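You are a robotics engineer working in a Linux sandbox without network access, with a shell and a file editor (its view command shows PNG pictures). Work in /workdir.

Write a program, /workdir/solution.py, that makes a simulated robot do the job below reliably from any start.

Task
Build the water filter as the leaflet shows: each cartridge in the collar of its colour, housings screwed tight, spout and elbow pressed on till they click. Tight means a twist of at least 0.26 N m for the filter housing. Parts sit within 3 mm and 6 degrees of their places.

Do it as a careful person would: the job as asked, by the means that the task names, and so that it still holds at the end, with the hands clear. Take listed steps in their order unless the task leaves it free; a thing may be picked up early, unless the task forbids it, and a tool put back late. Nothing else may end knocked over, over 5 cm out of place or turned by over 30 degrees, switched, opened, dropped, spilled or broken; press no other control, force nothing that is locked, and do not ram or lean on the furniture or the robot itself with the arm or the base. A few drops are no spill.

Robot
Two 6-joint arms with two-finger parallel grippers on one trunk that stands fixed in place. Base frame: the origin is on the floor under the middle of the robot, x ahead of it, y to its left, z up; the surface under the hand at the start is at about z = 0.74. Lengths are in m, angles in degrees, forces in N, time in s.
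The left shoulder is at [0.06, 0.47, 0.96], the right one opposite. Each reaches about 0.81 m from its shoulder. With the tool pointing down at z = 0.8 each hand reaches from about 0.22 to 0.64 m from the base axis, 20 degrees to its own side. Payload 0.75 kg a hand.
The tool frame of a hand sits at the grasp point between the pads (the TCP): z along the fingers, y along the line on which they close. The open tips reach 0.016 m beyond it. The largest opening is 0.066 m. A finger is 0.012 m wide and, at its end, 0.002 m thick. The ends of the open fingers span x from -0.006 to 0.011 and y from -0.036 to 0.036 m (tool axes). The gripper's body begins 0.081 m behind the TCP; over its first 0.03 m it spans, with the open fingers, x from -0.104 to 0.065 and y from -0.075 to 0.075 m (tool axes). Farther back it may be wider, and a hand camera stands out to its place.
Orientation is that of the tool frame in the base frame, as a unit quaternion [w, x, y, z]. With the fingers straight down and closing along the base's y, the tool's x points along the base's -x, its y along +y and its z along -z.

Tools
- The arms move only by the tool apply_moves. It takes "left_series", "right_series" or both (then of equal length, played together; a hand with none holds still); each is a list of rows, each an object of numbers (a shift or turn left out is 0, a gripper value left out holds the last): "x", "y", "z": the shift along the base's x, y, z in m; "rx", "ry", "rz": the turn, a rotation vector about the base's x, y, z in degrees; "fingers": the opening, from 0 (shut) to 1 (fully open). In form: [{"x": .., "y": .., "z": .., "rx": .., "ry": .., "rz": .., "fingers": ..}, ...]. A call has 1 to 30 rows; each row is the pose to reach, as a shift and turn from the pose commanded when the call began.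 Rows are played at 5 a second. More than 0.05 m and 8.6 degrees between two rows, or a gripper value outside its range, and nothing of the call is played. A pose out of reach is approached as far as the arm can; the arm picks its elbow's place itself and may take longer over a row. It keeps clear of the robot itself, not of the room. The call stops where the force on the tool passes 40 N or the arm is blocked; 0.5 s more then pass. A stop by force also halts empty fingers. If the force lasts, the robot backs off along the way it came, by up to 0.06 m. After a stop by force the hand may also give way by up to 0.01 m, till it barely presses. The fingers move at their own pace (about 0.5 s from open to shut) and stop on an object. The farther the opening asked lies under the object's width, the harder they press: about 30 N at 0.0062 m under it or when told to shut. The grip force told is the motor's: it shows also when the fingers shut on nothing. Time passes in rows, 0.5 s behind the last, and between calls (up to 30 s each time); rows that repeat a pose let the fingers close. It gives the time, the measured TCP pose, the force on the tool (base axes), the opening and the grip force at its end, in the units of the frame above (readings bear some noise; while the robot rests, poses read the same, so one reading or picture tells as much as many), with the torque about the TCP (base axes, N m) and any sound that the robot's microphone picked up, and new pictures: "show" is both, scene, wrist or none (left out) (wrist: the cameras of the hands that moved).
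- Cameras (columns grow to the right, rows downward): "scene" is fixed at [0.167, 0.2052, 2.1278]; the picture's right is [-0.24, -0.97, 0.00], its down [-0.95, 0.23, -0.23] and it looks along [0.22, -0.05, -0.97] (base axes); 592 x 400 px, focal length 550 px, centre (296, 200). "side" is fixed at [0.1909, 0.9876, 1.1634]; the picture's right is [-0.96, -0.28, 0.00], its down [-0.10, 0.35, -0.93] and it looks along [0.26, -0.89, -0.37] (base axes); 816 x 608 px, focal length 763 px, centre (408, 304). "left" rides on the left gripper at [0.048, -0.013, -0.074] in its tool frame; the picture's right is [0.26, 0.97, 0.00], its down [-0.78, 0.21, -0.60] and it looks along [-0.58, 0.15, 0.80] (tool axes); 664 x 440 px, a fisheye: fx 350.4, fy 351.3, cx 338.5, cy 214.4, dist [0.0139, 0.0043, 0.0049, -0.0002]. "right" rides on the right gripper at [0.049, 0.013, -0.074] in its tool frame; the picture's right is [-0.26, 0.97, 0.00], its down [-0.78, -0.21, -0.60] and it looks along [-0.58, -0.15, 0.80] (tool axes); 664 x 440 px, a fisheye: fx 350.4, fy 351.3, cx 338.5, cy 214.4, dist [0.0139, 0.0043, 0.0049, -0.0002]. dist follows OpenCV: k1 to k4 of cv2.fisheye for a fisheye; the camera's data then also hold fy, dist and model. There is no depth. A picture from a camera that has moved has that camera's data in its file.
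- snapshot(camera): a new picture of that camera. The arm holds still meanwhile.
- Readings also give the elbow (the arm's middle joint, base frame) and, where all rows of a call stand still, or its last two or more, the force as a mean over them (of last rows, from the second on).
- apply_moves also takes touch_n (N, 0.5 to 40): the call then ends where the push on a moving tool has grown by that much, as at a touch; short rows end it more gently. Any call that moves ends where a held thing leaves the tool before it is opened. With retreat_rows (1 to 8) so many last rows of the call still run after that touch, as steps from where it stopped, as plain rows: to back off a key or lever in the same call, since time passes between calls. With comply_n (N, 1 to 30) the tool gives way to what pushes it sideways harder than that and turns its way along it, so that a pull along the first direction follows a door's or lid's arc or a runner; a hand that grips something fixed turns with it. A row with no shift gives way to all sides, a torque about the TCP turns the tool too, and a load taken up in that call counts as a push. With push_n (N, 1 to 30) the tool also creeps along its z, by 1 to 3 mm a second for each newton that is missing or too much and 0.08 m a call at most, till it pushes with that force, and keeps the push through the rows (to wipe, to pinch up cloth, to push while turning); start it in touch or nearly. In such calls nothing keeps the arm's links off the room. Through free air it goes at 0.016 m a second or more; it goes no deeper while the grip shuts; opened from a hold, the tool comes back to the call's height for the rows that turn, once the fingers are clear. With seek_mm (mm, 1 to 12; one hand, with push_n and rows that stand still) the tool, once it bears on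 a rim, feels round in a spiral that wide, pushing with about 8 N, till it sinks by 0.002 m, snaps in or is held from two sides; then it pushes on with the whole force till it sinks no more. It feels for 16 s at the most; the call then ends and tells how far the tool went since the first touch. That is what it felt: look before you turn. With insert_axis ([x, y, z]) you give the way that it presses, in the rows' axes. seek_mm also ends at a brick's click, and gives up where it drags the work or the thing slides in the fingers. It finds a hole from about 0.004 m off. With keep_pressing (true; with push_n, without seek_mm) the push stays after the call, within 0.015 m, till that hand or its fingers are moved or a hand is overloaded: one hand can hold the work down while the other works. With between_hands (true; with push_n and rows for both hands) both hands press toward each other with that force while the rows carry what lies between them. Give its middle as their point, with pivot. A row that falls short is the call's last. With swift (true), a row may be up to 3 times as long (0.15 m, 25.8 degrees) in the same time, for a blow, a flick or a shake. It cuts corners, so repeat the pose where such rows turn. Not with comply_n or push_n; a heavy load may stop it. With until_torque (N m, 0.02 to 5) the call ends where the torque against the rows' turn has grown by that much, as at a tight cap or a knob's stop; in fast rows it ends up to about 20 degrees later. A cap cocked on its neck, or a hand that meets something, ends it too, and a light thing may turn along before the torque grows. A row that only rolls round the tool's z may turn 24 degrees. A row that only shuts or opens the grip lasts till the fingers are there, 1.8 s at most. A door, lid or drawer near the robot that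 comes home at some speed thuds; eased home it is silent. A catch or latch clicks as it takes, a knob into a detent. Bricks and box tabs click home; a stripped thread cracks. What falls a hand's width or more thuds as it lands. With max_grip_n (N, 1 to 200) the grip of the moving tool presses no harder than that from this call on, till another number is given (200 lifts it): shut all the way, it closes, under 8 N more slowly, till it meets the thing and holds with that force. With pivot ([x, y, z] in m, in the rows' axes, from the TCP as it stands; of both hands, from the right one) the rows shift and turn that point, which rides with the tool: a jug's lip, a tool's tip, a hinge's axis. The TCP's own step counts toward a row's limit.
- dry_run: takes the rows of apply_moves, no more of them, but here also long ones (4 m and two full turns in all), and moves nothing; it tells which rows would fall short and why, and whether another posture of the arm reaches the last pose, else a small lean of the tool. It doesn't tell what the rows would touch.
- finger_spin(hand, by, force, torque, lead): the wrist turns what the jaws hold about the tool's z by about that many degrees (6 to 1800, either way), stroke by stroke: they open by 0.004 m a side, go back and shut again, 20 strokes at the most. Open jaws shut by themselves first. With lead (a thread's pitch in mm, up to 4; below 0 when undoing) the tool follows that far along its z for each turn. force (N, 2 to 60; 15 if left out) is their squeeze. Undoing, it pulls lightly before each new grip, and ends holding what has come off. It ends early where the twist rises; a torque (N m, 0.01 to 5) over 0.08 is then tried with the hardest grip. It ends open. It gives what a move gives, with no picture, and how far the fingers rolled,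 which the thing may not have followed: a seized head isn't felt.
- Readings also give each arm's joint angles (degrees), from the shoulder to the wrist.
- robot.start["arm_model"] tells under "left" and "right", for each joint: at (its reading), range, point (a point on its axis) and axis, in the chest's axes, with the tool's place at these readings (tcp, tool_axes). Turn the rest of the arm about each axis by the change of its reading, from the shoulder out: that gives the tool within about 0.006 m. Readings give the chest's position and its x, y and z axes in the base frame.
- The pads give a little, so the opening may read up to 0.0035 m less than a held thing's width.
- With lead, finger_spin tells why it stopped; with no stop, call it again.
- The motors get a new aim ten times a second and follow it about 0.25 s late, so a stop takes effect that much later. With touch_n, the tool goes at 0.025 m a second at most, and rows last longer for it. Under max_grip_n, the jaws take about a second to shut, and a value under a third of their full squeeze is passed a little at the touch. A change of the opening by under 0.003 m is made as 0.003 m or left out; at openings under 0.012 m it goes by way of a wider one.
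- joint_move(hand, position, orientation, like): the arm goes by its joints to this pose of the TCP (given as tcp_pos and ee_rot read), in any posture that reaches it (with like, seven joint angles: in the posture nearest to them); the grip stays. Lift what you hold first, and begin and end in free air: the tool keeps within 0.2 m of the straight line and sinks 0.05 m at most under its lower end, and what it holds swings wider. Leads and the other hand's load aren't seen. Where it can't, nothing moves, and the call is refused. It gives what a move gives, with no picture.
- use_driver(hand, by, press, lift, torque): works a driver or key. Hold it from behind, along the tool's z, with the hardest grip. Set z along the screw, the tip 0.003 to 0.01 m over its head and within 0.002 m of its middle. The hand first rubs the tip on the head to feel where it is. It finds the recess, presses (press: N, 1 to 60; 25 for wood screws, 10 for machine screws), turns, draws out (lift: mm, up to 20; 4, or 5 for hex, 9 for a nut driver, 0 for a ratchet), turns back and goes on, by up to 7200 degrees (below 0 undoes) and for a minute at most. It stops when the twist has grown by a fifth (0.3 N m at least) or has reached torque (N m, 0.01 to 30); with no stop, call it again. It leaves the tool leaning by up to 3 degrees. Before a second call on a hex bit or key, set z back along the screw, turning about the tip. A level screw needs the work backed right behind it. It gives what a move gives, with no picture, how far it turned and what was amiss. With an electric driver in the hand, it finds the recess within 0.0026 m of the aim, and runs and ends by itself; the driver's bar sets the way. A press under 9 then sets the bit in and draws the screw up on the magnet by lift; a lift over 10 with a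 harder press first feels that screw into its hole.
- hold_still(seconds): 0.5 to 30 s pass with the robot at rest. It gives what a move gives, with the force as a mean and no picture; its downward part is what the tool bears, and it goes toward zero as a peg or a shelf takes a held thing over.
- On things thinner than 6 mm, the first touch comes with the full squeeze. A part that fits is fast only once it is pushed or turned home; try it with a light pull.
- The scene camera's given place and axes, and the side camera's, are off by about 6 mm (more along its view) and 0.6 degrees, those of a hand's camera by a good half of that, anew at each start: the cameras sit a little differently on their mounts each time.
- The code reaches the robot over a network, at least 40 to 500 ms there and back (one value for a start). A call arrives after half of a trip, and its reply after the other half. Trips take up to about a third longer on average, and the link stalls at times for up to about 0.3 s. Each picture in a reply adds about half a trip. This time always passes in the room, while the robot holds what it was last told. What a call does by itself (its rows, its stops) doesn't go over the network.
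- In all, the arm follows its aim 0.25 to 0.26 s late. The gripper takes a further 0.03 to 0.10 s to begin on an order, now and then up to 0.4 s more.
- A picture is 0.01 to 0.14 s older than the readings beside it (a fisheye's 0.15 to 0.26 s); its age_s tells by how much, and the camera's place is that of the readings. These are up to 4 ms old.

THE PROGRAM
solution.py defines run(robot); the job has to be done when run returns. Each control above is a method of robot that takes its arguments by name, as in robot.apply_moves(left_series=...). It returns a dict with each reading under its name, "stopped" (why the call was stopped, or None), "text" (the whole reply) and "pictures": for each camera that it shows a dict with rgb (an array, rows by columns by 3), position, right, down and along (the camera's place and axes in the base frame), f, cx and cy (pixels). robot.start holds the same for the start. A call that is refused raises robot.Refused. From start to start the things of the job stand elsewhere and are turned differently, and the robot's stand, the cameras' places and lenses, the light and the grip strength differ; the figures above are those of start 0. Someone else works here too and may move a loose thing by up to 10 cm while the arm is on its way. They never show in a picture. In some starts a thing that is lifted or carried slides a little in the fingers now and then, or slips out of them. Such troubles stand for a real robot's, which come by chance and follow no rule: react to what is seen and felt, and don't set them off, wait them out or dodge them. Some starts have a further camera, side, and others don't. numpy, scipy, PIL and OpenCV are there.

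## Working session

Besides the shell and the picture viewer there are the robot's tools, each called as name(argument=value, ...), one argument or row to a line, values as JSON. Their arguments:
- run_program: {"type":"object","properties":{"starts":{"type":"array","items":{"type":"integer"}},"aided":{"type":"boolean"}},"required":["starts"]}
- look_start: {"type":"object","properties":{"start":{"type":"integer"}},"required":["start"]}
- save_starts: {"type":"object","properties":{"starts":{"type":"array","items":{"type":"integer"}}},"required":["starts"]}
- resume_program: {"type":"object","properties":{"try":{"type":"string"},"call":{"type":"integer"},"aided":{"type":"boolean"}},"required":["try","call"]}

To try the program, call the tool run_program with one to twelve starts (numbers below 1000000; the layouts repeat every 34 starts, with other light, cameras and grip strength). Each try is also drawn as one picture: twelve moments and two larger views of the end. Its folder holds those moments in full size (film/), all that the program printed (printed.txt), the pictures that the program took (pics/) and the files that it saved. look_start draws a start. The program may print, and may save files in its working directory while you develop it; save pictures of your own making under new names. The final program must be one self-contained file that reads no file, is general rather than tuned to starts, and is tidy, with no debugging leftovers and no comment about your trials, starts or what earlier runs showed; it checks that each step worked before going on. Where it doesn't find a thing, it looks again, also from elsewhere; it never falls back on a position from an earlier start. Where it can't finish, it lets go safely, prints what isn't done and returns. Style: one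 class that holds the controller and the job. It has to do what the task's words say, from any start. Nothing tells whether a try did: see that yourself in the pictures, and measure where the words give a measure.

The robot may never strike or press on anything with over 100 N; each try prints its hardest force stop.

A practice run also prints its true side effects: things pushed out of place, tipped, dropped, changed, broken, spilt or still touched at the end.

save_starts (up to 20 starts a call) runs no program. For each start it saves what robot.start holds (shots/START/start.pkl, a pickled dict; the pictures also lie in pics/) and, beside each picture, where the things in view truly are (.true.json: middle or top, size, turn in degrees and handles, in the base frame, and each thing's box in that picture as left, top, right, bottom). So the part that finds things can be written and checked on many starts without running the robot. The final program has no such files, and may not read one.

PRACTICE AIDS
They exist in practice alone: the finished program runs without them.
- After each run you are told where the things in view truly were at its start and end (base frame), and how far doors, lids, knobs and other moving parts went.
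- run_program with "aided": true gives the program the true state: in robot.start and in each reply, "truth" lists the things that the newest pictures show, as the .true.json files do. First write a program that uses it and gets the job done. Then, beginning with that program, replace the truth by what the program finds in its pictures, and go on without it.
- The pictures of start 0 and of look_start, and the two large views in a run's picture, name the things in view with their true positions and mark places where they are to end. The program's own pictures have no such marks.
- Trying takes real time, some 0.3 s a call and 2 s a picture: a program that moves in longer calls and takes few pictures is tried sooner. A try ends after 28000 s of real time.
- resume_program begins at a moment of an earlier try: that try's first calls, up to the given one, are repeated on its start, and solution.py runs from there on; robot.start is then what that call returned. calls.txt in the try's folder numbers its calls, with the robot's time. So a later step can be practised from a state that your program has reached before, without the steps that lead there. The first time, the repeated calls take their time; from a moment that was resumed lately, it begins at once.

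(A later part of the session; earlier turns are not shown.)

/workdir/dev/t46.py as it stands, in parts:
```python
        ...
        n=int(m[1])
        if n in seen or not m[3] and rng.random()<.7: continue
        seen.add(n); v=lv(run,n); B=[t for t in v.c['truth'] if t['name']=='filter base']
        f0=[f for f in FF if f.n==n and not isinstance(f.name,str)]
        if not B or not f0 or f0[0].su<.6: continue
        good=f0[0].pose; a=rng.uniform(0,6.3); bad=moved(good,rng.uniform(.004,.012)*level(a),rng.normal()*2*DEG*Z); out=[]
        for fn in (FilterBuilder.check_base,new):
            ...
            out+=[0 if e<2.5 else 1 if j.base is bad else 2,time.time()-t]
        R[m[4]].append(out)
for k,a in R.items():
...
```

```bash
cd /workdir && cat src/a_geom.py src/b_shapes.py src/c_vision.py
```

```text
import itertools
import re
from types import SimpleNamespace

import cv2
import numpy as np
from scipy.ndimage import maximum_filter
from scipy.optimize import least_squares, linear_sum_assignment, nnls
from scipy.spatial.transform import Rotation

DEG = np.pi / 180
MM = 0.001
UNITS = np.array([MM] * 3 + [DEG] * 3)
X, Y, Z = np.eye(3)

TABLE = 0.74
BENCH = np.array([0.49, 0.1, TABLE])        # middle of the part of the table that the hands reach
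BENCH_REACH = np.array([0.3, 0.52])


# ---------------------------------------------------------------- geometry

def rot(vector):
    """Rotation matrix of a rotation vector in radians."""
    return cv2.Rodrigues(np.asarray(vector, float))[0]


def rotvec(matrix):
    return Rotation.from_matrix(matrix).as_rotvec()


def frame(position=(0, 0, 0), axes=np.eye(3)):
    pose = np.eye(4)
    pose[:3, :3], pose[:3, 3] = axes, position
    return pose


def inv(pose):
    return frame(-pose[:3, :3].T @ pose[:3, 3], pose[:3, :3].T)


def apply(pose, points):
    return np.asarray(points) @ pose[:3, :3].T + pose[:3, 3]


def apply_each(poses, points):
    return points @ poses[:, :3, :3].transpose(0, 2, 1) + poses[:, None, :3, 3]


def moved(pose, shift=(0, 0, 0), turn=(0, 0, 0), about=None):
    """The pose turned about a point (its own origin if none is given), then shifted."""
    about = pose[:3, 3] if about is None else about
    axes = rot(turn)
    return frame(about + axes @ (pose[:3, 3] - about) + shift, axes @ pose[:3, :3])


def gap(start, end):
    """Shift and rotation vector that lead from one pose to another."""
    return np.r_[end[:3, 3] - start[:3, 3], rotvec(end[:3, :3] @ start[:3, :3].T)]


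def norm(vector):
    return np.linalg.norm(vector, axis=-1)


def unit(vector):
    return vector / (norm(vector)[..., None] + 1e-12)


def wrap(angle):
    return (angle + np.pi) % (2 * np.pi) - np.pi


def heading(vector):
    return np.arctan2(vector[1], vector[0])


def level(angle):
    """Horizontal unit vector with this heading."""
    return np.stack([np.cos(angle), np.sin(angle), 0 * angle], -1)


def swing(start, end):
    """Smallest rotation vector that turns one direction into another."""
    axis = np.cross(start, end)
    return unit(axis) * np.arctan2(norm(axis), start @ end)


def spins(angles):
    """Poses turned by these angles round the vertical."""
    return np.array([frame(axes=rot(angle * Z)) for angle in angles])


def turns(count):
    return spins(np.arange(count) * 2 * np.pi / count)


def ramp(value, zero, one):
    return np.clip((value - zero) / (one - zero), 0, 1)


def tube(colour, start, end, radius, bore=0.0):
    """A solid or hollow cylinder of one colour, given in millimetres. A shape is a list of these."""
    start, end = np.array(start) * MM, np.array(end) * MM
    pose = frame(start, rot(swing(Z, unit(end - start + 1e-9 * X))))
    return SimpleNamespace(colour=colour, radius=radius * MM, bore=bore * MM, length=norm(end - start),
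                           pose=pose, into=inv(pose), ends=np.array([start, end]))


def upright(colour, bottom, top, radius, bore=0.0, x=0.0):
    return tube(colour, (x, 0, bottom), (x, 0, top), radius, bore)


def placed(shape, pose):
    """A shape taken to a pose."""
    return [tube(piece.colour, *apply(pose, piece.ends) / MM, piece.radius / MM, piece.bore / MM) for piece in shape]


def ray_hits(piece, eye, rays):
    """Distance along each ray to a tube, infinite where it is missed."""
    eye, rays = apply(piece.into, eye), rays @ piece.pose[:3, :3] + 1e-12
    ends = np.sort([-eye[2] / rays[:, 2], (piece.length - eye[2]) / rays[:, 2]], 0)
    flat = rays[:, 0] ** 2 + rays[:, 1] ** 2
    middle = -(rays[:, :2] @ eye[:2]) / flat
    miss = eye[:2] @ eye[:2] - middle ** 2 * flat
    outer, inner = (np.sqrt(np.maximum(r ** 2 - miss, 0) / flat) for r in (piece.radius, piece.bore))
    near = np.maximum(ends[0], middle - outer)
    near = np.where(abs(near - middle) < inner, middle + inner, near)
    return np.where((near < np.minimum(ends[1], middle + outer)) & (near > 0), near, np.inf)


def rims(piece, eye, spacing):
    """Points and tangents of every line that may bound a tube as seen from the eye."""
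    eye = apply(piece.into, eye)
    step = spacing * norm(eye - Z * piece.length / 2)
    points, tangents = [], []
    for radius, z in itertools.product({piece.radius, piece.bore} - {0}, (0, piece.length)):
        angles = np.linspace(0, 2 * np.pi, int(np.clip(6.3 * radius / step, 8, 120)), endpoint=False)
        points.append(radius * level(angles) + z * Z)
        tangents.append(level(angles + np.pi / 2))
    if norm(eye[:2]) > piece.radius:
        count = int(np.clip(piece.length / step, 1, 60))
        heights = (np.arange(count)[:, None] + 0.5) / count * piece.length
        for side in (-1, 1):
            angle = heading(eye) + side * np.arccos(piece.radius / norm(eye[:2]))
            points.append(piece.radius * level(angle) + heights * Z)
            tangents.append(np.tile(Z, (count, 1)))
    return apply(piece.pose, np.vstack(points)), np.vstack(tangents) @ piece.pose[:3, :3].T


def distance(shape, pose, points):
    """Distance from points to a shape, negative inside it."""
    points, least = apply(inv(pose), points), np.inf
    for piece in shape:
        local = apply(piece.into, points)
        out = norm(local[..., :2])
        aside = np.maximum(out - piece.radius, piece.bore - out if piece.bore else -1)
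        beyond = abs(local[..., 2] - piece.length / 2) - piece.length / 2
        least = np.minimum(least, np.hypot(aside.clip(0), beyond.clip(0)) + np.maximum(aside, beyond).clip(max=0))
    return least


def skin(shape, spacing=0.02):
    """Points all over a shape."""
    circle = level(np.arange(12) * 30 * DEG)
    return np.vstack([apply(piece.pose, piece.radius * circle + z * Z) for piece in shape
                      for z in np.linspace(0, piece.length, int(piece.length / spacing) + 2)])


def grid(centre, reach, step):
    """Level grid of points round a centre; the reach is one length, or one each for x and y."""
    xs, ys = (np.arange(-round(r / step), round(r / step) + 1) * step for r in np.broadcast_to(reach, 2))
    return centre + xs[:, None, None] * X + ys[:, None] * Y


# ---------------------------------------------------------------- the parts

COLLARS = {"yellow": -0.082, "black": 0.0, "orange": 0.082}     # along the base, inlet to outlet
STUB = 0.143                                                    # inlet and outlet, from the base's middle
DECK = 0.026                                                    # top of the base's slab

BASE = [upright(colour, *size, x=x / MM) for colour, x in (("blue", -STUB), ("plain", STUB))
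        for size in ((26, 29.5, 12), (29.5, 44.5, 6))] + [
    piece for colour, x in COLLARS.items() for piece in (
        upright(colour, 26, 36, 33.05, 28.4, x / MM), upright(colour, 36, 37.4, 33.05, 31.4, x / MM),
        upright("plain", 26, 44, 7, x=x / MM))]
SLAB = [tube("white", (-165, side * y, 26 - radius), (165, side * y, 26 - radius), radius)
        for side in (1, -1) for y, radius in ((11, 13), (33, 13), (43, 3))]
SEAL = [upright("red", 1, 5, 28.05, 21.7)]
RING = [upright("green", 1.6, 10.4, 22.6, 7.4), upright("green", 0, 12, 21.1, 8.7)]
HOUSING = [upright("glass", 0, 94.5, 27.8), upright("blue", 94.5, 112.5, 28.3), upright("blue", 112, 117, 25.3)]
ELBOW = [upright("blue", 0, 29.8, 11.4), tube("blue", (0, 0, 21), (0, 26.3, 21), 4.5)]
CARTRIDGES = {colour: [upright("plain", 0, 8, 20.5), upright(colour, 8, 92, 20.2), upright("grey", 92, 99.5, 20.5),
                       upright("white", 99.5, 99.51, 20.5), upright("white", 99.51, 111, 6.5)] for colour in COLLARS}
NECK = [(0, 0, 29), (0, 0, 132.5), (0, -7, 145), (0, -20.5, 151.5), (0, -40, 150), (0, -50.5, 143.5), (0, -56, 130),
        (0, -56, 111)]
SPOUT = [upright("chrome", 0, 28.5, 11.35), upright("chrome", 28, 29.8, 10.1)] + [
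    tube("chrome", start, end, 4.45) for start, end in zip(NECK, NECK[1:])]

# Straight edges of one finger in the tool frame, for a shut gripper, and its two convex pieces.
FINGER_EDGES = MM * np.array([[(9.1, 2.9, 15.3), (16.4, 17.7, -20.2)], [(0.6, -0.1, 16), (7.4, 0, 16)],
                              [(-20.4, 5.35, -38.7), (-1.5, 0.1, 14.2)]])
FINGER_PIECES = MM * np.array([
    [(9, 0, 16), (9, 2.5, 16), (-1, 0, 16), (-1, 2.5, 16), (21, 5, -42), (21, 27, -42), (-23, 6, -45), (-23, 28, -45)],
    [(28, 5, -42), (28, 29, -42), (30, 6, -62), (30, 36, -62), (-23, 6, -45), (-23, 29, -45), (-25, 6, -70), (-25, 40, -70)]])
PAD = MM * np.array([4, 0, 9])                                  # where the fingers bear on a part
HAND_BODY = MM * np.array([*itertools.product((-30, 0, 30), range(-75, 76, 25), (-78, -110)),
                           *itertools.product((48, 67), (-28, 0, 28), (-70, -100)),
                           *itertools.product((-112, -90, -60), (-25, 0, 25), (-80, -115)),
                           *itertools.product((-45, 0, 45), (-40, 0, 40), (-150, -200))])


# ---------------------------------------------------------------- seeing

HUES = {"red": (32, 0.76), "orange": (56, 0.9), "yellow": (80, 0.75), "green": (164, 0.45)}   # hue, strength
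PALE = ("white", "grey", "glass", "chrome", "plain", "nothing")


def camera_pose(picture):
    axes = np.column_stack([picture["right"], picture["down"], picture["along"]])
    return frame(picture["position"], Rotation.from_matrix(axes).as_matrix())


def make_view(picture, pose, table_colour=None):
    """A picture with its camera's pose; colours are reckoned against that of the table."""
    raw = picture["rgb"].astype(np.float32)
    smooth = cv2.GaussianBlur(raw, (0, 0), 0.7)
    view = SimpleNamespace(picture=picture, pose=pose, maps={}, table_colour=table_colour,
                           light=cv2.GaussianBlur((raw / 255) ** 2.2 * 255, (0, 0), 0.7),
                           open=np.pad(np.ones(np.subtract(raw.shape[:2], 6), np.float32), 3))
    if table_colour is None:
        pixels = sample(smooth, project(view, grid(BENCH, BENCH_REACH * 0.8, 0.01))).reshape(-1, 3)
        bright = pixels.mean(1)
        view.table_colour = np.median(pixels[bright >= 0.6 * np.percentile(bright, 90)], 0)
    view.log = np.log((smooth + 10) / (view.table_colour + 10))
    red, green, blue = np.moveaxis(view.log + np.float32([0.07, 0, -0.09]), 2, 0)
    view.chroma = np.dstack([red - green, (red + green) / 2 - blue])
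    return view


def likeness(view, colour):
    """Map from 0 to 1 of how much each pixel looks like a material."""
    if colour not in view.maps:
        strength, bright = norm(view.chroma), np.exp(view.log.max(2))
        hue = np.arctan2(view.chroma[..., 1], view.chroma[..., 0])
        if colour in HUES:
            wanted, full = HUES[colour]
            width = (20 if colour == "green" else 9) * DEG
            found = ramp(abs(wrap(hue - wanted * DEG)), 2 * width, width) * ramp(strength / full, 0.27, 0.78)
        elif colour == "blue":
            found = ramp(abs(wrap(hue - 236 * DEG)), 40 * DEG, 20 * DEG) * ramp(strength, 0.22, 0.62)
            found = (found + likeness(view, "glass")) / 2
        elif colour == "glass":
            found = ramp(view.chroma @ level(236 * DEG)[:2], -0.1, 0.12)
        elif colour == "black":
            found = ramp(bright, 0.75, 0.4) * ramp(strength, 0.45, 0.3)
        elif colour == "white":
            found = ramp(bright, 0.6, 1.0) * ramp(strength, 0.4, 0.2) * (
                ramp(strength, 0.14, 0.05) + ramp(view.log.mean(2), 0, 0.3)) / 2
        elif colour == "table":
            plain = (norm(cv2.blur(view.chroma, (3, 3)) - [0.07, 0.125]) < 0.085) & (roughness(view) < 0.07)
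            found = cv2.erode(np.uint8(plain & (bright > 0.45)), np.ones((3, 3)))
        else:
            warmth = (400 * view.chroma @ level(60 * DEG)[:2] + 100).clip(0, 255)
            around = cv2.medianBlur(np.uint8(warmth), 61 if view.picture.get("model") == "fisheye" else 21)
            found = 0.35 * ramp(around - warmth, 4, 32) + 0.65 * ramp(roughness(view), 0.01, 0.09)
            found *= ramp(strength, 0.4, 0.25)
        view.maps[colour] = found.astype(np.float32)
    return view.maps[colour]


def roughness(view):
    """Relative change of brightness from pixel to pixel."""
    return cv2.GaussianBlur(np.hypot(*np.gradient(view.log.mean(2))), (0, 0), 0.8)


def project(view, points):
    lens = view.picture
    x, y, z = np.moveaxis((points - view.pose[:3, 3]) @ view.pose[:3, :3], -1, 0)
    if lens.get("model") == "fisheye":
        aside = np.hypot(x, y) + 1e-12
        angle = np.arctan2(aside, z)
        scale = angle * np.polyval([*lens["dist"][::-1], 1], angle ** 2) / aside
    else:
        scale = 1 / np.maximum(z, 1e-3)
    return np.stack([lens["cx"] + lens["f"] * scale * x, lens["cy"] + lens.get("fy", lens["f"]) * scale * y], -1)


def sample(image, pixels):
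    places = pixels.reshape(-1, pixels.shape[-2], 2).astype(np.float32)
    return cv2.remap(image, places, None, cv2.INTER_LINEAR).reshape(pixels.shape[:-1] + image.shape[2:])


def cover(view, corners):
    """Leave out of account whatever lies behind a convex thing."""
    share = np.linspace(0, 1, 5)[:, None, None, None]
    pixels = project(view, (share * corners + (1 - share) * corners[:, None]).reshape(-1, 3))
    hull = cv2.convexHull(pixels.round().astype(np.int32))
    cv2.fillConvexPoly(view.open, hull, 0)
    cv2.polylines(view.open, [hull], True, 0, 7)


def without(view, things):
    """A copy of a view in which these things are left out of account."""
    view = SimpleNamespace(**{**vars(view), "open": view.open.copy()})
    for shape, pose in things:
        for piece in shape:
            cover(view, apply(pose, skin([piece], spacing=1)))
    return view


def outline(shape, pose, eye, others=(), spacing=0.012):
    """Visible colour borders of a shape: points and outward normals in its own frame, and colours."""
    eye = apply(inv(pose), eye)
    lines = [rims(piece, eye, spacing) for piece in shape]
    points, tangents = np.vstack([line[0] for line in lines]), np.vstack([line[1] for line in lines])
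    colours = np.repeat([piece.colour for piece in shape], [len(line[0]) for line in lines])
    rays, reach = unit(points - eye), norm(points - eye)
    normals = unit(np.cross(rays, tangents))
    beside = (rays + np.array([1e-4, -1e-4, 0.0004, -0.0004])[:, None, None] * normals / reach[:, None]).reshape(-1, 3)
    hits = np.array([ray_hits(piece, eye, beside) for piece in shape] + [np.full(len(beside), 9.0)])
    seen = np.array([piece.colour for piece in shape] + ["nothing"])[hits.argmin(0)].reshape(4, -1)
    own = seen[:2] == colours
    other = np.where(own[0], seen[1], seen[0])
    colours = np.where(np.isin(colours, PALE) & ~np.isin(other, PALE), other, colours)
    keep = (own[0] != own[1]) & (seen[:2] == seen[2:]).all(0) & (colours != "plain")
    keep &= hits.min(0).reshape(4, -1)[:2].min(0) > reach - 0.004
    for other, other_pose in others:
        into = inv(other_pose) @ pose
        for piece in other:
            near = ray_hits(piece, apply(into, eye), beside[2 * len(rays):] @ into[:3, :3].T)
            keep &= near.reshape(2, -1).min(0) > np.where(colours == piece.colour, 9, reach)
    normals[seen[0] == colours] *= -1
    return points[keep], normals[keep], colours[keep]


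def search(view, shape, rests, centre, reach, count=1, margin=0.0025, step=0.002):
    """Slide a shape over the table in each of its resting poses; gives the best few (score, pose)."""
    ends = np.array([apply(rest, piece.ends) for rest in rests for piece in shape]).reshape(-1, 3)
    border = int((norm(ends[:, :2]).max() + max(piece.radius for piece in shape) + margin) / step) + 2
    patch = (0.1 if ends[:, 2].max() > 0.06 else 0.5) * (view.pose[2, 3] - centre[2])
    patches = np.ceil(np.broadcast_to(reach, 2) / patch).astype(int)
    found = []
    for index in np.ndindex(*patches):
        middle = centre + np.append(((2 * np.array(index) + 1) / patches - 1) * reach, 0)
        spots = grid(middle, reach / patches + border * step, step)
        scores, which = contrast(view, shape, rests, spots, border, margin)
        for _ in range(count):
            i, j = np.unravel_index(scores.argmax(), scores.shape)
            found.append((float(scores[i, j]), moved(rests[which[i, j]], spots[i + border, j + border])))
            cv2.circle(scores, (int(j), int(i)), int(0.03 / step), -1, -1)
    best = []
    for score, pose in sorted(found, key=lambda entry: -entry[0]):
        if all(norm(pose[:3, 3] - other[:3, 3]) > 0.028 for _, other in best):
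            best.append((score, pose))
    return best[:count]


def contrast(view, shape, rests, spots, border, margin):
    """How well a shape's colours stand out inside its borders at each spot of a grid, and in which rest."""
    middle, step, eye = spots.mean((0, 1)), spots[1, 0, 0] - spots[0, 0, 0], view.pose[:3, 3]
    rows, columns = np.subtract(spots.shape[:2], 2 * border)
    layers = {}

    def probe(colour, point):
        key = colour, round(point[2] / 0.003)
        if key not in layers:
            pixels = project(view, spots + key[1] * 0.003 * Z)
            layers[key] = np.array([sample(image, pixels) for image in (likeness(view, colour), view.open)])
        i, j = border + np.round(point[:2] / step).astype(int)
        return layers[key][:, i:i + rows, j:j + columns]

    best, which = np.full((rows, columns), -1, np.float32), np.zeros((rows, columns), int)
    for number, rest in enumerate(rests):
        points, normals, colours = outline(shape, moved(rest, middle), eye, spacing=0.004 / norm(eye - middle))
        total, seen = np.zeros((2, 3, rows, columns), np.float32)
        telling = np.flatnonzero(colours != "grey")
        for count, k in enumerate(telling[np.linspace(0, len(telling) - 1, 72).astype(int)] if len(telling) else ()):
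            inner, outer = (probe(colours[k], apply(rest, points[k] + off * normals[k])) for off in (-0.003, margin))
            clear = inner[1] * outer[1]
            total[count // 24] += clear * (inner[0] - 0.7 * outer[0])
            seen[count // 24] += clear
        score = total.sum(0) / np.maximum(seen.sum(0), 45)
        if shape is SPOUT:      # any straight line resembles its riser, so each third has to match
            score = (score + ((total + 2 * score) / (seen + 2)).min(0)) / 2
        which[score > best] = number
        best = np.maximum(best, score)
    return best, which


def in_picture(view, points, normals):
    """Pixels of some border points, and the directions along the border and outward across it."""
    pixels = project(view, points)
    along = unit(project(view, points + 1e-4 * np.cross(normals, unit(points - view.pose[:3, 3]))) - pixels)
    across = along[:, ::-1] * [-1, 1]
    return pixels, along, across * np.sign(((project(view, points + 1e-4 * normals) - pixels) * across).sum(1))[:, None]


def find_edges(view, points, normals, colours, span):
    """Look across each border for its edge: its pixel, its normal, whether in sight and whether found."""
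    pixels, along, across = in_picture(view, points, normals)
    steps = np.arange(-span - 3, span + 3.1, 0.5)
    lines = pixels[:, None] + steps[:, None] * across[:, None]
    light = sum(sample(view.light, lines + k * along[:, None]) for k in (-1.2, 0, 1.2)) / 3
    slope = norm(light[:, 2:] - light[:, :-2])
    like = np.zeros(lines.shape[:2])
    for colour in set(colours) - set(PALE):
        like[colours == colour] = sample(likeness(view, colour), lines[colours == colour])
    drop = (like[:, :-12] + like[:, 2:-10] - like[:, 10:-2] - like[:, 12:]) / 2
    pale, in_sight = np.isin(colours, PALE), sample(view.open, pixels) > 0.99
    drop[pale] = 0.3 * (span <= 5 or (in_sight & ~pale).sum() < 0.25 * in_sight.sum())
    drop *= sample(view.open, lines[:, 6:-6]) > 0.99
    best = (drop.clip(0, 0.6) * np.sqrt(slope[:, 5:-5]) * (1 - 0.3 * (steps[6:-6] / span) ** 2)).argmax(1)
    each = np.arange(len(best))
    peak = best + 3 + np.array([slope[each, best + k] for k in range(3, 8)]).argmax(0)
    before, top, after = (slope[each, peak + k] for k in (-2, 0, 2))
    offset = steps[peak + 1] + np.clip((before - after) / (before - 2 * top + after - 1e-6) / 2, -1, 1)
    return pixels + offset[:, None] * across, across, in_sight, in_sight & (drop[each, best] > 0.2) & (top > 1.5)


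def settle(misfit, start, spread, scale):
    """Robust least squares for misfits in pixels, with a prior of this spread about zero."""
    state = np.array(start, float)
    for _ in range(4):
        now = misfit(state)
        slopes = np.array([(misfit(state + step) - now) * 1e5 for step in np.eye(len(state)) * 1e-5]).T
        weights = 1 / (1 + (now / scale) ** 2) * 40 / max(len(now), 60)
        state -= np.linalg.solve(slopes.T * weights @ slopes + np.diag(1 / spread ** 2),
                                 slopes.T * weights @ now + state / spread ** 2)
    return state


def fit(views, shape, pose, spread, others=(), about=None, spans=(10, 5, 2.5)):
    """Fit a shape's borders to the edges in some views; gives the pose and the share of border that agrees.

    The spread tells how far the pose may be off, in the frame "about": three lengths in millimetres and
    three angles in degrees.
    """
    about = frame(pose[:3, 3]) if about is None else about
    spread, state = np.multiply(spread, UNITS) + 1e-7, np.zeros(6)

    def changed(change):
        return about @ frame(change[:3], rot(change[3:])) @ inv(about) @ pose

    def misfit(change):
        return np.concatenate([((project(view, apply(changed(change), points)) - pixels) * across).sum(1)
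                               for view, points, pixels, across in marks])

    if shape is SPOUT:
        for share, blurs in ((1, (6, 6, 4, 4, 3, 2, 2, 1, 1, 0)), (0.3, (3, 2, 2, 1, 1, 0.5, 0, 0))):
            state, support = breed(*chrome_edges(views, changed, state, others), state, spread, share, blurs)
        return changed(state), support
    for span in spans:
        marks, in_sight, now = [], 0, changed(state)
        for view in views:
            points, normals, colours = outline(shape, now, view.pose[:3, 3], others)
            if len(points):
                normals = normals @ now[:3, :3].T
                pixels, across, seen, good = find_edges(view, apply(now, points), normals, colours, span)
                marks.append((view, points[good], pixels[good], across[good]))
                in_sight += seen.sum()
        if sum(len(mark[1]) for mark in marks) < 8:
            return pose, 0.0
        state = settle(misfit, state, spread, span / 4)
    away = np.concatenate([norm(apply(pose, points) - view.pose[:3, 3]) for view, points, _, _ in marks])
    return changed(state), (abs(misfit(state)) < np.hypot(1.2, 0.2 / away)).sum() / max(in_sight, 25)


def chrome_edges(views, changed, state, others):
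    """For each point of the spout's outline: how much the picture looks like an outer edge at each half pixel
    across it, how far the point moves as the pose changes, and how much it counts."""
    steps, pose = np.arange(-50, 50.1, 0.5), changed(state)
    rows = [(np.zeros((1, len(steps))), np.zeros((1, 6)), [0.01])]
    for view in views:
        points, normals, _ = outline(SPOUT, pose, view.pose[:3, 3], others, 0.02)
        if len(points):
            pixels, along, across = in_picture(view, apply(pose, points), normals @ pose[:3, :3].T)
            lines = pixels[:, None] + steps[:, None] * across[:, None]
            slope = norm(np.gradient(sum(sample(view.log, lines + k * along[:, None]) for k in (-2, 0, 2)), axis=1))
            edge, seen = slope / (slope + 0.1), sample(view.open, lines) > 0.99
            outer = 2 * edge - 1.2 * np.max([np.roll(edge, -k, 1) for k in (6, 8, 10)], 0)
            moves = [((project(view, apply(changed(state + step), points)) - pixels) * across).sum(1) * 1e5
                     for step in np.eye(6) * 1e-5]
            counts = seen[:, 80:120].any(1)
            riser = (abs(points[:, 2] - 0.08) < 0.048) & (points[:, 1] > -0.02)
            rows.append((np.where(seen, outer, 0.3), np.transpose(moves),
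                         counts / (1 + riser) / np.sqrt(max(counts.sum(), 30))))
    return map(np.concatenate, zip(*rows))


def breed(edges, moves, weights, state, spread, share, blurs):
    """Try many changes of pose and cross the best ones, since streaks on chrome would mislead a local fit."""
    random, count = np.random.default_rng(0), 3000
    trials = state + share * spread * random.normal(size=(count, 6))
    for blur in blurs:
        table = np.mean([maximum_filter(edges, (1, int(k * blur) * 2 + 1)) for k in (0.5, 1, 2)], 0)
        scores = table[np.arange(len(table)), (100.5 + 2 * (trials - state) @ moves.T).clip(0, 200).astype(int)]
        order = np.argsort(((trials / spread) ** 2).sum(1) - 30 * scores @ weights)
        best = trials[order[:count // 10]]
        first, second, third = best[random.integers(len(best), size=(3, count))]
        trials = np.vstack([best, first + (second - third) * random.uniform(0, 0.7, (count, 1))
                            + 0.02 * spread * random.normal(size=(count, 6))])
    return best[0], np.average(scores[order[0]], weights=weights)


def find_fingers(picture, mount, opening, table_colour):
    """Where the tool's origin lies in the frame of its own camera, told from the edges of the fingers."""
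    view = make_view(picture, mount, table_colour)
    edges = np.vstack([(FINGER_EDGES + Y * opening / 2) * [1, side, 1] for side in (1, -1)])
    points = np.vstack([np.linspace(start, end, 20) for start, end in edges])
    tangents = np.repeat((edges[:, 1] - edges[:, 0]) * np.sign(edges[:, :1, 1]), 20, 0)
    normals = unit(np.cross(tangents, points - mount[:3, 3]))
    shifts = MM * np.array(list(itertools.product(range(-12, 13), repeat=3)))[:, None]
    dark = cv2.GaussianBlur(likeness(view, "black"), (0, 0), 3)
    inner, outer = (sample(dark, project(view, points + off * normals + shifts)).sum(1) for off in (-MM, MM))
    shift = shifts[(inner - outer).argmax(), 0]
    for span in (8, 4, 2.5):
        pixels, across, _, good = find_edges(view, points + shift, normals, np.repeat("black", len(points)), span)
        if good.sum() > 30:
            shift = settle(lambda change: ((project(view, points + change) - pixels) * across).sum(1)[good],
                           shift, np.full(3, 10 * MM), span / 4)
    return apply(inv(mount), shift)
```

```bash
cd /workdir && cat src/d_arm.py src/dd_parts.py; cat dev/proxy.py; cat dev/lib.py
```

```text
# ---------------------------------------------------------------- the arms

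SIDES = {"left": 1, "right": -1}
UPPER_ARM, FOREARM, HAND = 0.3059, 0.3, 0.1997
STRETCH = 0.597                                         # the farthest that a wrist is taken from its shoulder
ROW_KEYS = ("x", "y", "z", "rx", "ry", "rz")
WIDEST = 0.066
TRUNK_FRONT, TRUNK_TOP = 0.197, 0.92                    # the arms refuse to bring a hand behind and below these
FLANGE = rot(90 * DEG * Y)
BACKED = frame(-0.05 * Z)                               # where a hand waits and looks before it takes hold
# Joints: azimuth, lean of the upper arm, elbow, twist of the forearm, wrist pitch, roll.
JOINT_RANGE = DEG * np.array([[-100, -60, -84, -150, 14, -165], [100, 78, 65, 150, 118, 165]])
RUN_UP = np.array([0.25, 0.45, 0.6, 0.35, 0.35, 0.6])   # degrees by which joints start short of a goal
STIFFNESS = np.array([225, 225, 225, 80, 80, 80])       # N m for each radian
# What an arm may be off by: six joint zeros, the place of its shoulder, and the pose of its camera.
ERROR_SPREAD = np.r_[DEG * np.array([1.2, 0.1, 0.1, 2.8, 1.5, 2]), MM * np.array([4.5, 4.5, 1]),
                     UNITS * [3.8, 2, 3.8, 0.35, 0.35, 0.35]]


def shoulder(arm):
    return np.array([0.06, 0.47 * SIDES[arm.hand], 0.96]) + arm.errors[6:9]


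def forward(arm, joints):
    """Pose of the tool for these joint angles."""
    azimuth, lean, bend, twist, pitch, roll = joints
    upper = rot(azimuth * Z) @ rot(lean * Y)
    fore = upper @ rot(bend * Y)
    axes = fore @ rot(twist * X) @ rot(pitch * Y) @ rot(roll * X) @ FLANGE
    return frame(shoulder(arm) + UPPER_ARM * upper[:, 2] + FOREARM * fore[:, 0] + HAND * axes[:, 2], axes)


def wrist_of(arm, poses):
    return poses[..., :3, 3] - HAND * poses[..., :3, 2] - shoulder(arm)


def backward(arm, poses):
    """Joint angles, elbow up, for one pose of the tool or for many."""
    wrist = wrist_of(arm, poses)
    span = norm(wrist)
    at_elbow = np.arccos(np.clip((UPPER_ARM ** 2 + FOREARM ** 2 - span ** 2) / (2 * UPPER_ARM * FOREARM), -1, 1))
    at_shoulder = np.arctan2(FOREARM * np.sin(at_elbow), UPPER_ARM - FOREARM * np.cos(at_elbow))
    azimuth, lean, bend = heading(wrist.T), np.arccos(wrist[..., 2] / span) - at_shoulder, np.pi / 2 - at_elbow
    fore = Rotation.from_euler("ZY", np.stack([azimuth, lean + bend], -1))
    hand = (fore.inv() * Rotation.from_matrix(poses[..., :3, :3] @ FLANGE.T)).as_matrix()
    return np.stack([azimuth, lean, bend, np.arctan2(hand[..., 1, 0], -hand[..., 2, 0]),
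                     np.arccos(hand[..., 0, 0].clip(-1, 1)), np.arctan2(hand[..., 0, 1], hand[..., 0, 2])], -1)


def reaches(arm, poses):
    joints = backward(arm, poses)
    return (norm(wrist_of(arm, poses)) <= STRETCH) & ((joints > JOINT_RANGE[0]) & (joints < JOINT_RANGE[1])).all(-1)


def follow(arm, joints, poses):
    """Joint angles that carry on from these through some poses, as far as the joints' ranges allow."""
    path = [joints]
    for pose in poses:
        path.append(np.clip(path[-1] + wrap(backward(arm, pose) - path[-1]), *JOINT_RANGE))
    return path[1:]


def levers(joints):
    """How far the upper arm, the forearm and the hand stick out level, each as a share of its length."""
    _, lean, bend, twist, pitch, _ = joints
    fore = lean + bend
    return np.sin(lean), np.cos(fore), np.cos(fore) * np.cos(pitch) - np.sin(fore) * np.sin(pitch) * np.cos(twist)


def droop(joints):
    """How far the joints give way under the arm's weight."""
    upper, fore, hand = levers(joints)
    return DEG * np.array([0, upper + 0.36 * fore + 0.14 * hand, 0.74 * fore, 0, 0.23 * hand, 0])


def friction(joints):
    """How far turning joints trail their command."""
    return DEG * np.array([0.21, 0.4 + 0.5 * levers(joints)[0], 0.48, 0.15, 0.12, 0.33])


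def give(arm, joints):
    """How far the joints give way for each newton that bears upward on the tool."""
    lever = [(forward(arm, joints + step) - forward(arm, joints))[2, 3] * 1e5 for step in np.eye(6) * 1e-5]
    return lever / STIFFNESS


def camera_mount(arm):
    return moved(arm.mount, arm.errors[9:12], arm.errors[12:])


def pointing(yaw, tilt):
    """Axes of a tool that closes level and leans by the tilt from straight down toward the yaw."""
    return rot(yaw * Z) @ rot((np.pi - tilt) * Y)


def raised(arm, pose, height):
    """The pose lifted to a height, and drawn in toward the shoulder where the arm would be too short."""
    pose = moved(pose, max(height - pose[2, 3], 0) * Z)
    wrist = wrist_of(arm, pose)
    excess = norm(wrist[:2]) - np.sqrt(STRETCH ** 2 - wrist[2] ** 2)
    return moved(pose, -max(excess, 0) * level(heading(wrist)))


def line(start, end, step=0.03, turn=6 * DEG):
    """Poses along the straight way to the end."""
    way = gap(start, end)
    count = int(max(norm(way[:3]) / step, norm(way[3:]) / turn)) + 1
    return [moved(start, way[:3] * k / count, way[3:] * k / count) for k in range(1, count + 1)]


def finger_points(opening, along=7, across=3):
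    """Points on the inner and outer faces of both fingers, in the tool frame."""
    share = np.linspace(0, 1, along)[:, None, None] ** 1.5
    wedge = FINGER_PIECES[0, :4] * (1 - share) + FINGER_PIECES[0, 4:] * share
    finger = np.linspace(wedge[:, :2], wedge[:, 2:], across).reshape(-1, 3)
    finger = np.vstack([finger, FINGER_PIECES[1]]) + Y * opening / 2
    return np.vstack([finger, finger * [1, -1, 1]])


def forearm_points(arm, poses):
    """Points along the underside of the forearm for many poses of the tool."""
    azimuth, lean = backward(arm, poses).T[:2]
    elbow = UPPER_ARM * (np.sin(lean)[:, None] * level(azimuth) + np.cos(lean)[:, None] * Z)
    wrist, aside = wrist_of(arm, poses), level(azimuth + np.pi / 2)
    return shoulder(arm) - 0.05 * Z + np.stack([wrist + share * (elbow - wrist) + off * aside
                                                for share in (0, 0.12, 0.24, 0.36) for off in (-0.025, 0.025)], 1)


# ---------------------------------------------------------------- the leaflet

TURNS = turns(24)
STUB_YAWS = np.arange(-30, 211, 15) * DEG       # in which a fitting on its stub points clear of the housings
LAST_SWIVEL = 15 * DEG                      # a fitting is pressed on once it needs no more swivelling than this
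PITCH, STROKE = 0.0025, 260 * DEG
RELAY = 2.0                                     # the cost of laying a part down on its way
ROOM = np.array([grid(BENCH + 0.07 * X + z * Z, (0.34, 0.7), 0.01) for z in np.arange(0.015, 0.26, 0.01)])


def holds(points, tilts, yaws=(0,)):
    """Poses of the tool in a part's frame, with the pads at these points and the tips above the part's foot."""
    poses = []
    for point, tilt, yaw in itertools.product(points, sorted({*tilts, *np.negative(tilts)}), yaws):
        axes = pointing(yaw * DEG, tilt * DEG)
        pose = frame(np.multiply(point, MM) - axes @ PAD, axes)
        poses.append(moved(pose, max(0.4 * MM - apply(pose, FINGER_PIECES[0])[:, 2].min(), 0) * Z))
    return poses


def holds_across(piece, tilts, yaws):
    """Holds on the middle of a thin tube."""
    middle = piece.pose @ frame((piece.length / 2 - 0.1) * Z)
    return [middle @ hold @ frame(-2.5 * MM * Z) for hold in holds([100 * Z], tilts, yaws)]


def clear_holds(shape, grips, openings):
    """Those holds in which neither the hand nor its fingers, at these openings in millimetres, meet the shape."""
    fingers = np.vstack([finger_points(opening * MM, 25, 9) for opening in openings])
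    return np.array([grip for grip in grips if distance(shape, inv(grip), fingers).min() > 0
                     and distance(shape, inv(grip), HAND_BODY).min() > 0.008])


def make_part(name, shape, slot, heights, grips, widths, opening, slack, squeeze=200):
    """All that is known of a part beforehand; lengths are given in millimetres.

    The heights are those of its foot where it first meets the filter, where it is let go and where it ends.
    The widths bound what the fingers read when they hold it. The slack is the angle, in degrees, by which it
    may turn as it is gripped.
    """
    entry, release, seat = np.multiply(heights, MM)
    middle = (skin(shape).min(0) + skin(shape).max(0)) / 2
    fitting, lying = abs(slot) == STUB, []
    for face in (1, -1)[:(middle[2] > 0.01) * (1 + fitting)]:
        side = frame(axes=rot(face * (93 if shape is SPOUT else 90) * DEG * Y)) @ frame(-middle)
        lying += list(turns(72 if shape is SPOUT else 36) @ moved(side, -apply(side, skin(shape))[:, 2].min() * Z))
    rests = lying if shape is SPOUT else list(turns(24 if fitting else 1))
    fallen = [] if shape is SPOUT else lying or [frame(z * Z) for z in (0.014, DECK, 0.037)]
    grips = clear_holds(shape, grips, (widths[1] + 1, opening))
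    return SimpleNamespace(
        name=name, shape=shape, slot=slot, entry=entry, release=release, seat=seat, middle=middle, fitting=fitting,
        holds=grips, widths=np.multiply(widths, MM), opening=opening * MM, slack=slack, squeeze=squeeze,
        rests=rests, lying=lying, any_rests=rests + fallen, turns=turns(1) if fitting else TURNS,
        margin=0.008 if shape is SPOUT else 0.003, pose=None, lost=True, early_moves=0, mounted=False, done=False)


def turning_holds(part):
    """The holds on a standing part that a hand can come down to without meeting the part."""
    grips = (part.turns[:, None] @ part.holds).reshape(-1, 4, 4)
    grips = grips[norm(apply_each(grips, PAD[None])[:, 0, :2]) < MM]
    if part.shape is SPOUT:
        tops = holds([122 * Z], (0, 12, 24, 35), range(0, 360, 15)) + holds_across(
            SPOUT[5], (55, 70, 80, 90, 100, 110, 125), [sign * yaw for sign in (1, -1) for yaw in range(50, 131, 10)])
        grips = np.vstack([grips, clear_holds(SPOUT, tops, (14, 34))])
    grips, hand = grips[grips[:, 2, 2] < -0.5], np.vstack([HAND_BODY, finger_points(WIDEST)])
    way = np.hstack([apply_each(grips @ BACKED, hand) + z * Z for z in np.arange(0, 0.16, 0.01)]
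                    + [apply_each(grips, HAND_BODY - 0.02 * Z)])
    return grips[distance(part.shape, np.eye(4), way).min(1) > 0.018]


def below(part, pose):
    """The place on the table under a part's middle."""
    return np.append(apply(pose, part.middle)[:2], TABLE)


def leaflet():
    """The parts of each step, in the leaflet's order."""
    slots, flat, steep = COLLARS.values(), (0, 12, 24, 32, 39), (0, 12, 24, 35, 45, 55, 65, 75)
    across = (45, 60, 75, 90, 105, 120, 135)
    seal = holds([(0, 24.9, 0), (0, -24.9, 0)], flat)
    cartridge = holds([90 * Z], steep) + holds([55 * Z], across)
    housing = holds([104 * Z], steep) + holds([65 * Z], across)
    spout = holds([z * Z for z in (21, 46, 75, 105)], (43, 48, 58, 68, 78, 90), range(0, 360, 20)) + [
        hold for piece in SPOUT[2:] for hold in holds_across(piece, across, (0, 180))]
    elbow = holds([20 * Z], (0, 20, 35, 43, 50), range(6, 360, 12))
    return [
        [make_part("seal", SEAL, slot, (39.5, 39.5, 26), seal, (2, 9), 24, 6) for slot in slots],
        [make_part(colour + " cartridge", CARTRIDGES[colour], slot, (44, 26, 26), cartridge, (36, 44), 62, 2)
         for colour, slot in COLLARS.items()],
        [make_part("centring ring", RING, slot, (137, 126, 126), holds([6 * Z], flat), (41, 49), 60, 5, squeeze=15)
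         for slot in slots],
        [make_part("housing", HOUSING, slot, (138, 37, 32), housing, (51, 59), 66, 0.5) for slot in slots],
        [make_part("spout", SPOUT, STUB, (46, 31, 30), spout, (4, 26), 34, 4),
         make_part("elbow", ELBOW, -STUB, (46, 31, 30), elbow, (18, 26), 38, 4)]]


import pickle, time, os, sys, copy
np.set_printoptions(precision=1,suppress=True,linewidth=200)
LOGF=open('log.txt','w')
def L(*a): print(re.sub(r'\[ +','[',re.sub(' +',' ',' '.join(map(str,a)))),file=LOGF,flush=True)
_print=print
def print(*a,**k):
    _print(*a,**k)
    if not k: L('!!!',*a); TR.append(a)
    if len(TR)>=MAXT or 'be found' in str(a): raise SystemExit
TR=[]; MAXT=8; MAXN=850
NM={'seal':'housing seal','centring ring':'centring ring','housing':'filter housing','elbow':'inlet elbow','yellow cartridge':'sediment cartridge','black cartridge':'carbon cartridge','orange cartridge':'resin cartridge','spout':'swivel spout'}
def shname(sh): return next((n for n,s in [('BASE',BASE),('seal',SEAL),('ring',RING),('housing',HOUSING),('elbow',ELBOW),('spout',SPOUT),*CARTRIDGES.items()] if s is sh),'?')
_fit,_search=fit,search
def fit(views,shape,pose,spread,others=(),about=None,spans=(10,5,2.5),**k):
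    view=views[0]; P,su=_fit(views,shape,pose,spread,others,about,spans,**k); A=frame(pose[:3,3]) if about is None else about
    for view in views: pickle.dump((view.n,shname(shape) if shname(shape)!='?' else shape,pose,P,su,spread,about,spans,[(shname(a),b) for a,b in others]),FITS); FITS.flush()
    L('F',getattr(view,'n',''),shname(shape),'%.2f'%su,gap(np.eye(4),inv(A)@P@inv(pose)@A)/UNITS); return P,su
def search(view,shape,*a,**k):
    t=time.time(); r=_search(view,shape,*a,**k); L('S',getattr(view,'n','scene'),shname(shape),*['%.2f %s'%(s,(p[:2,3]/MM).round()) for s,p in r],'%.1fs'%(time.time()-t)); return r
FITS=open('fits.pkl','wb')
class Proxy:
    def __init__(s,r,n=0): s.r=r; s.start=r.start; s.Refused=r.Refused; s.n=n; s.truth=r.start.get('truth'); s.t0=time.time(); s.tbase=None; s.pic=0
    def __getattr__(s,name):
        def f(**kw):
            if s.n>=MAXN: raise SystemExit
            s.n+=1; t=time.time(); r=getattr(s.r,name)(**kw); dt=time.time()-t
            if r.get('truth'): s.truth=r['truth']; s.tbase=next((t for t in s.truth if t['name']=='filter base'),s.tbase)
            if name=='snapshot': s.pic+=1; L(f'c[{s.n}] snap',kw['camera'],'%.1fs'%dt); return r
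            h=kw.get('hand') or ('left' if 'left_series' in kw else 'right')
            extra=[l for l in r['text'].split('\n') if not l.startswith(('clock','left_','right_','chest','left joints','right joints','stops so far'))]
            L(f'c[{s.n}]',h[0],len(kw.get(h+'_series',[])),*[v for k,v in kw.items() if 'series' not in k],'t%.0f'%r['clock'],'%.1fs'%dt,np.array(r[h+'_tcp_pos'])*1e3,'F',np.array(r[h+'_contact_force']).round(),'Mz',r[h+'_moment'][2],'w%.1f/%.0f'%(r[h+'_grip_width']*1e3,r[h+'_grip_force']),*(['**']+extra if extra else []))
            return r
        return f
class Dev(FilterBuilder):
    def look(s,arm):
        v=super().look(arm); v.n=s.robot.n; p=dict(v.picture); p['rgb']=cv2.imencode('.png',p['rgb'])[1]
        pickle.dump(dict(picture=p,pose=v.pose,table_colour=v.table_colour,tool=arm.pose,opening=arm.opening,truth=s.robot.truth,base=s.base,hand=arm.hand,read=arm.read,hold=arm.hold),open(f'v{s.robot.n:03d}.pkl','wb')); return v
    def go(s,arm,goal,*o):
        n=s.robot.n; super().go(arm,goal,*o); f=inv(arm.hold) if arm.load else frame(PAD); L('go',s.robot.n-n,gap(goal@f,arm.pose@f)/UNITS)
    def dump(s,full=False):
        d={k:v for k,v in s.__dict__.items() if k!='robot' and not callable(v)}
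        d['views']=[(v.n,v.pose) for v in s.views]
        for a in s.arms: a.sights=[(x[0],x[1],None) for x in a.sights]
        if s.danger is not None: d['danger']=s.danger.astype(np.float16)
        pickle.dump(d,open(f'state{s.robot.n:03d}.pkl','wb')); L('STATE',s.robot.n,'real %.0f'%(time.time()-s.robot.t0))
    def true(s,part):
        c=apply(part.pose,part.middle); B=s.robot.tbase
        t=min([t for t in s.robot.truth or [] if NM[part.name]==t['name']],key=lambda t:norm(np.array(t['centre'])-c),default=None)
        if t is None or B is None: return ''
        W=frame([*B['centre'][:2],.74],rot(B['yaw']*DEG*Z)); loc=apply(inv(W),t['centre'])
        return f"true {(loc-[part.slot,0,0])[:2]/MM} foot {t['foot_top_z'][0]*1e3-740:.0f} yaw {t['yaw']-B['yaw']:.0f} tilt {t['tilt']} err {(apply(inv(s.base),c)-loc)/MM} B {B['centre'][:2]} {B['yaw']}"
    def survey(s): s.dump(); super().survey()
    def advance(s,parts): s.dump(); super().advance(parts)
    def find(s,part): super().find(part); L('FOUND',part.name,part.pose[:3,3]/MM,part.pose[:3,2],s.true(part))
    def take(s,arm,part,hold):
        T=part.pose@hold; L('TAKE',part.name,arm.hand,'slot',part.slot,'tilt %.0f'%(np.arccos(-T[2,2].clip(-1,1))/DEG*np.sign(1e-3-T[2,0])),'z%.0f'%(apply(hold,PAD)[2]/MM),(backward(arm,T)/DEG).round()); super().take(arm,part,hold); L('TOOK w%.1f'%(arm.opening/MM),s.true(part))
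    def check_hold(s,arm): super().check_hold(arm); L('HOLD',arm.load.name,'tilt %.1f'%(np.arccos(arm.load.pose[2,2].clip(-1,1))/DEG),s.true(arm.load))
    def let_go(s,arm,**k): p=arm.load; n=s.robot.n; super().let_go(arm,**k); L('LETGO',p.name,s.robot.n-n)
    def bearing(s,p): b=super().bearing(p); L('YAW',p.name,'%.1f'%(b/DEG),s.clicked,s.true(p)); return b
    def screw(s,p): s.dump(); super().screw(p)
    def press(s,p): s.dump(); super().press(p)
    def lay_down(s,arm,pose): L('LAY',pose[:3,3]/MM); super().lay_down(arm,pose)
    def in_place(s,view,part):
        try: return super().in_place(view,part)
        finally: L('MOUNT',part.name,part.mounted,gap(frame([part.slot,0,part.seat]),inv(s.base)@part.pose)/UNITS,s.true(part))
def restore(robot,f):
    j=Dev.__new__(Dev); j.__dict__.update(pickle.load(open(f,'rb'))); j.robot=Proxy(robot,int(f[-7:-4])); j.views=[]
    if j.danger is not None: j.danger=j.danger.astype(float)
    for p,q in zip(j.parts,sum(leaflet(),[])):
        keep={k:getattr(p,k) for k in ('pose','lost','mounted','done','slot','early_moves') if hasattr(p,k)}; p.__dict__.update(q.__dict__); p.__dict__.update(keep)
    if 'left_tcp_pos' in robot.start: j.note(robot.start)
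    return j
RESUME=None
def run(robot):
    if RESUME:
        j=restore(robot,'/workdir/runs/'+RESUME); j.find_base=lambda:None
        Dev.find_base=lambda s:None; del j.find_base
        if j.danger is not None: Dev.survey=lambda s:None
    else: j=Dev(Proxy(robot))
    try: j.run()
    except SystemExit: j.dump()
    except Exception:
        import traceback; L('!!! CRASH',traceback.format_exc()[-900:]); j.dump()
    L('END real %.0f'%(time.time()-j.robot.t0))
import glob,pickle,sys,time,json
sys.path.insert(0,'/workdir/dev')
for _f in sorted(glob.glob('/workdir/src/*.py')): exec(compile(open(_f).read(),_f,'exec'))
from mont import mont
from lay import things
from scipy.optimize import least_squares
np.set_printoptions(precision=2,suppress=True,linewidth=200)
def load(f): return pickle.load(open(f,'rb'))
def draw(v,items,z=2,crop=None,spacing=.012):
    im=cv2.resize(v.picture['rgb'][...,::-1],None,fx=z,fy=z,interpolation=cv2.INTER_CUBIC); U=[]
    for it in items:
        uv=project(v,apply(it[1],outline(it[0],it[1],v.pose[:3,3],spacing=spacing)[0])); U.append(uv)
        for u in uv: cv2.circle(im,tuple((((u+.5)*z-.5)*16).round().clip(-1e6,1e6).astype(int).tolist()),12,it[2] if len(it)>2 else (0,255,0),-1,cv2.LINE_AA,4)
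    if crop:
        u=U[0]; c=(u.min(0)+u.max(0))/2*z; im=cv2.warpAffine(im,np.float32([[1,0,round(crop[0]/2-c[0])],[0,1,round(crop[1]/2-c[1])]]),crop)
    return im
SH={'housing seal':SEAL,'centring ring':RING,'filter housing':HOUSING,'inlet elbow':ELBOW,'sediment cartridge':CARTRIDGES['yellow'],'carbon cartridge':CARTRIDGES['black'],'resin cartridge':CARTRIDGES['orange'],'filter base':BASE}
def tpose(t):
    T=frame([*t['centre'][:2],.74],rot(t['yaw']*DEG*Z))
    return T@frame([0,-.0075,0]) if 'elbow' in t['name'] else T

def spose(t,flip):
    return None
def lv(f):
    c=load(f); v=make_view(c['picture'],c['pose'],c['table_colour']); v.c=c
    for sg in(1,-1):
        for p in FINGER_PIECES: cover(v,apply(c['tool'],(p+Y*c['opening']/2)*[1,sg,1]))
    return v
def tp(t):
    T=frame([*t['centre'][:2],t['centre'][2]-t['size'][2]/2],rot(t['yaw']*DEG*Z))
    return T@frame([0,-.0075,0]) if 'elbow' in t['name'] else T
SN=dict(BASE=BASE,seal=SEAL,ring=RING,housing=HOUSING,elbow=ELBOW,spout=SPOUT,**CARTRIDGES)
def lv(d,n=None):
    c=load(d if n is None else f'/workdir/runs/{d}/v{n:03d}.pkl'); p=c['picture']
    if p['rgb'].ndim<3: p['rgb']=cv2.imdecode(p['rgb'],1)
    v=make_view(p,c['pose'],c['table_colour']); v.c=c; v.n=n
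    for sg in(1,-1):
        for q in FINGER_PIECES: cover(v,apply(c['tool'],(q+Y*c['opening']/2)*[1,sg,1]))
    return v
def fits(d):
    f=open(f'/workdir/runs/{d}/fits.pkl','rb'); o=[]
    while 1:
        try: r=pickle.load(f)
        except Exception: return o
        o.append(SimpleNamespace(d=d,n=r[0],name=r[1] if type(r[1])==str else 'built',shape=SN.get(r[1]) if type(r[1])==str else r[1],start=r[2],pose=r[3],su=r[4],spread=r[5],about=r[6],spans=r[7],others=[(SN.get(a,BASE+SLAB),b) for a,b in r[8]]))
```

```bash
cd /workdir/dev && sed -i "s/not isinstance(f.name,str)/f.name=='built'/; s/isinstance(f.name,str)/f.name!='built'/" t46.py && time timeout 500 python3 t46.py 047_start22 046_start17; ls ../runs | tail -12
```

```text
seal old [4 1 1] new [5 1 0] 4.6
None old [13  6  8] new [19  4  4] 5.5
yellow old [1 0 1] new [2 0 0] 0.4
orange old [0 2 0] new [0 2 0] 5.1
black old [2 0 0] new [2 0 0] 0.5
centring old [4 2 1] new [6 1 0] 6.5
housing old [2 0 5] new [4 0 3] 1.9
spout old [1 2 1] new [2 2 0] 5.8
elbow old [2 0 3] new [2 0 3] 2.5
042_start15
042_start16
043_start16
044_start16
045_start13
046_start16
046_start17
046_start18
047_start20
047_start21
047_start22
047_start23
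real	2m43.566s
user	2m41.081s
sys	0m0.229s
```

```bash
cd /workdir/dev && sed "s/ or f0\[0\].su<.6: continue/ or f0[0].su>.7: continue/; s/good=f0\[0\].pose; a=rng.uniform(0,6.3); bad=moved(good,rng.uniform(.004,.012)\*level(a),rng.normal()\*2\*DEG\*Z)/good=f0[0].start; bad=good.copy()/; s/ or not m\[3\] and rng.random()<.7//" t46.py > t47.py && sed -i "s/        R\[m\[4\]\].append(out)/        R[m[4]].append(out)\n        if out[0]==2 or out[2]==2: print(run,n,m[4],out,e,f0[0].su)/" t47.py && time timeout 550 python3 t47.py 047_start22 046_start17 047_start20 047_start23
```

```text
047_start22 488 housing [2, 0.2854883670806885, 2, 1.8723340034484863] 6.512271779315313 0.6909090909090909
047_start20 203 centring [0, 0.3377816677093506, 2, 0.8160085678100586] 2.7989510944708154 0.6642335766423357
None old [7 0 0] new [7 0 0] 1.9
housing old [10  0  1] new [10  0  1] 1.9
spout old [5 0 0] new [5 0 0] 10.3
centring old [1 0 0] new [0 0 1] 0.8
real	1m19.151s
user	1m17.939s
sys	0m0.293s
```

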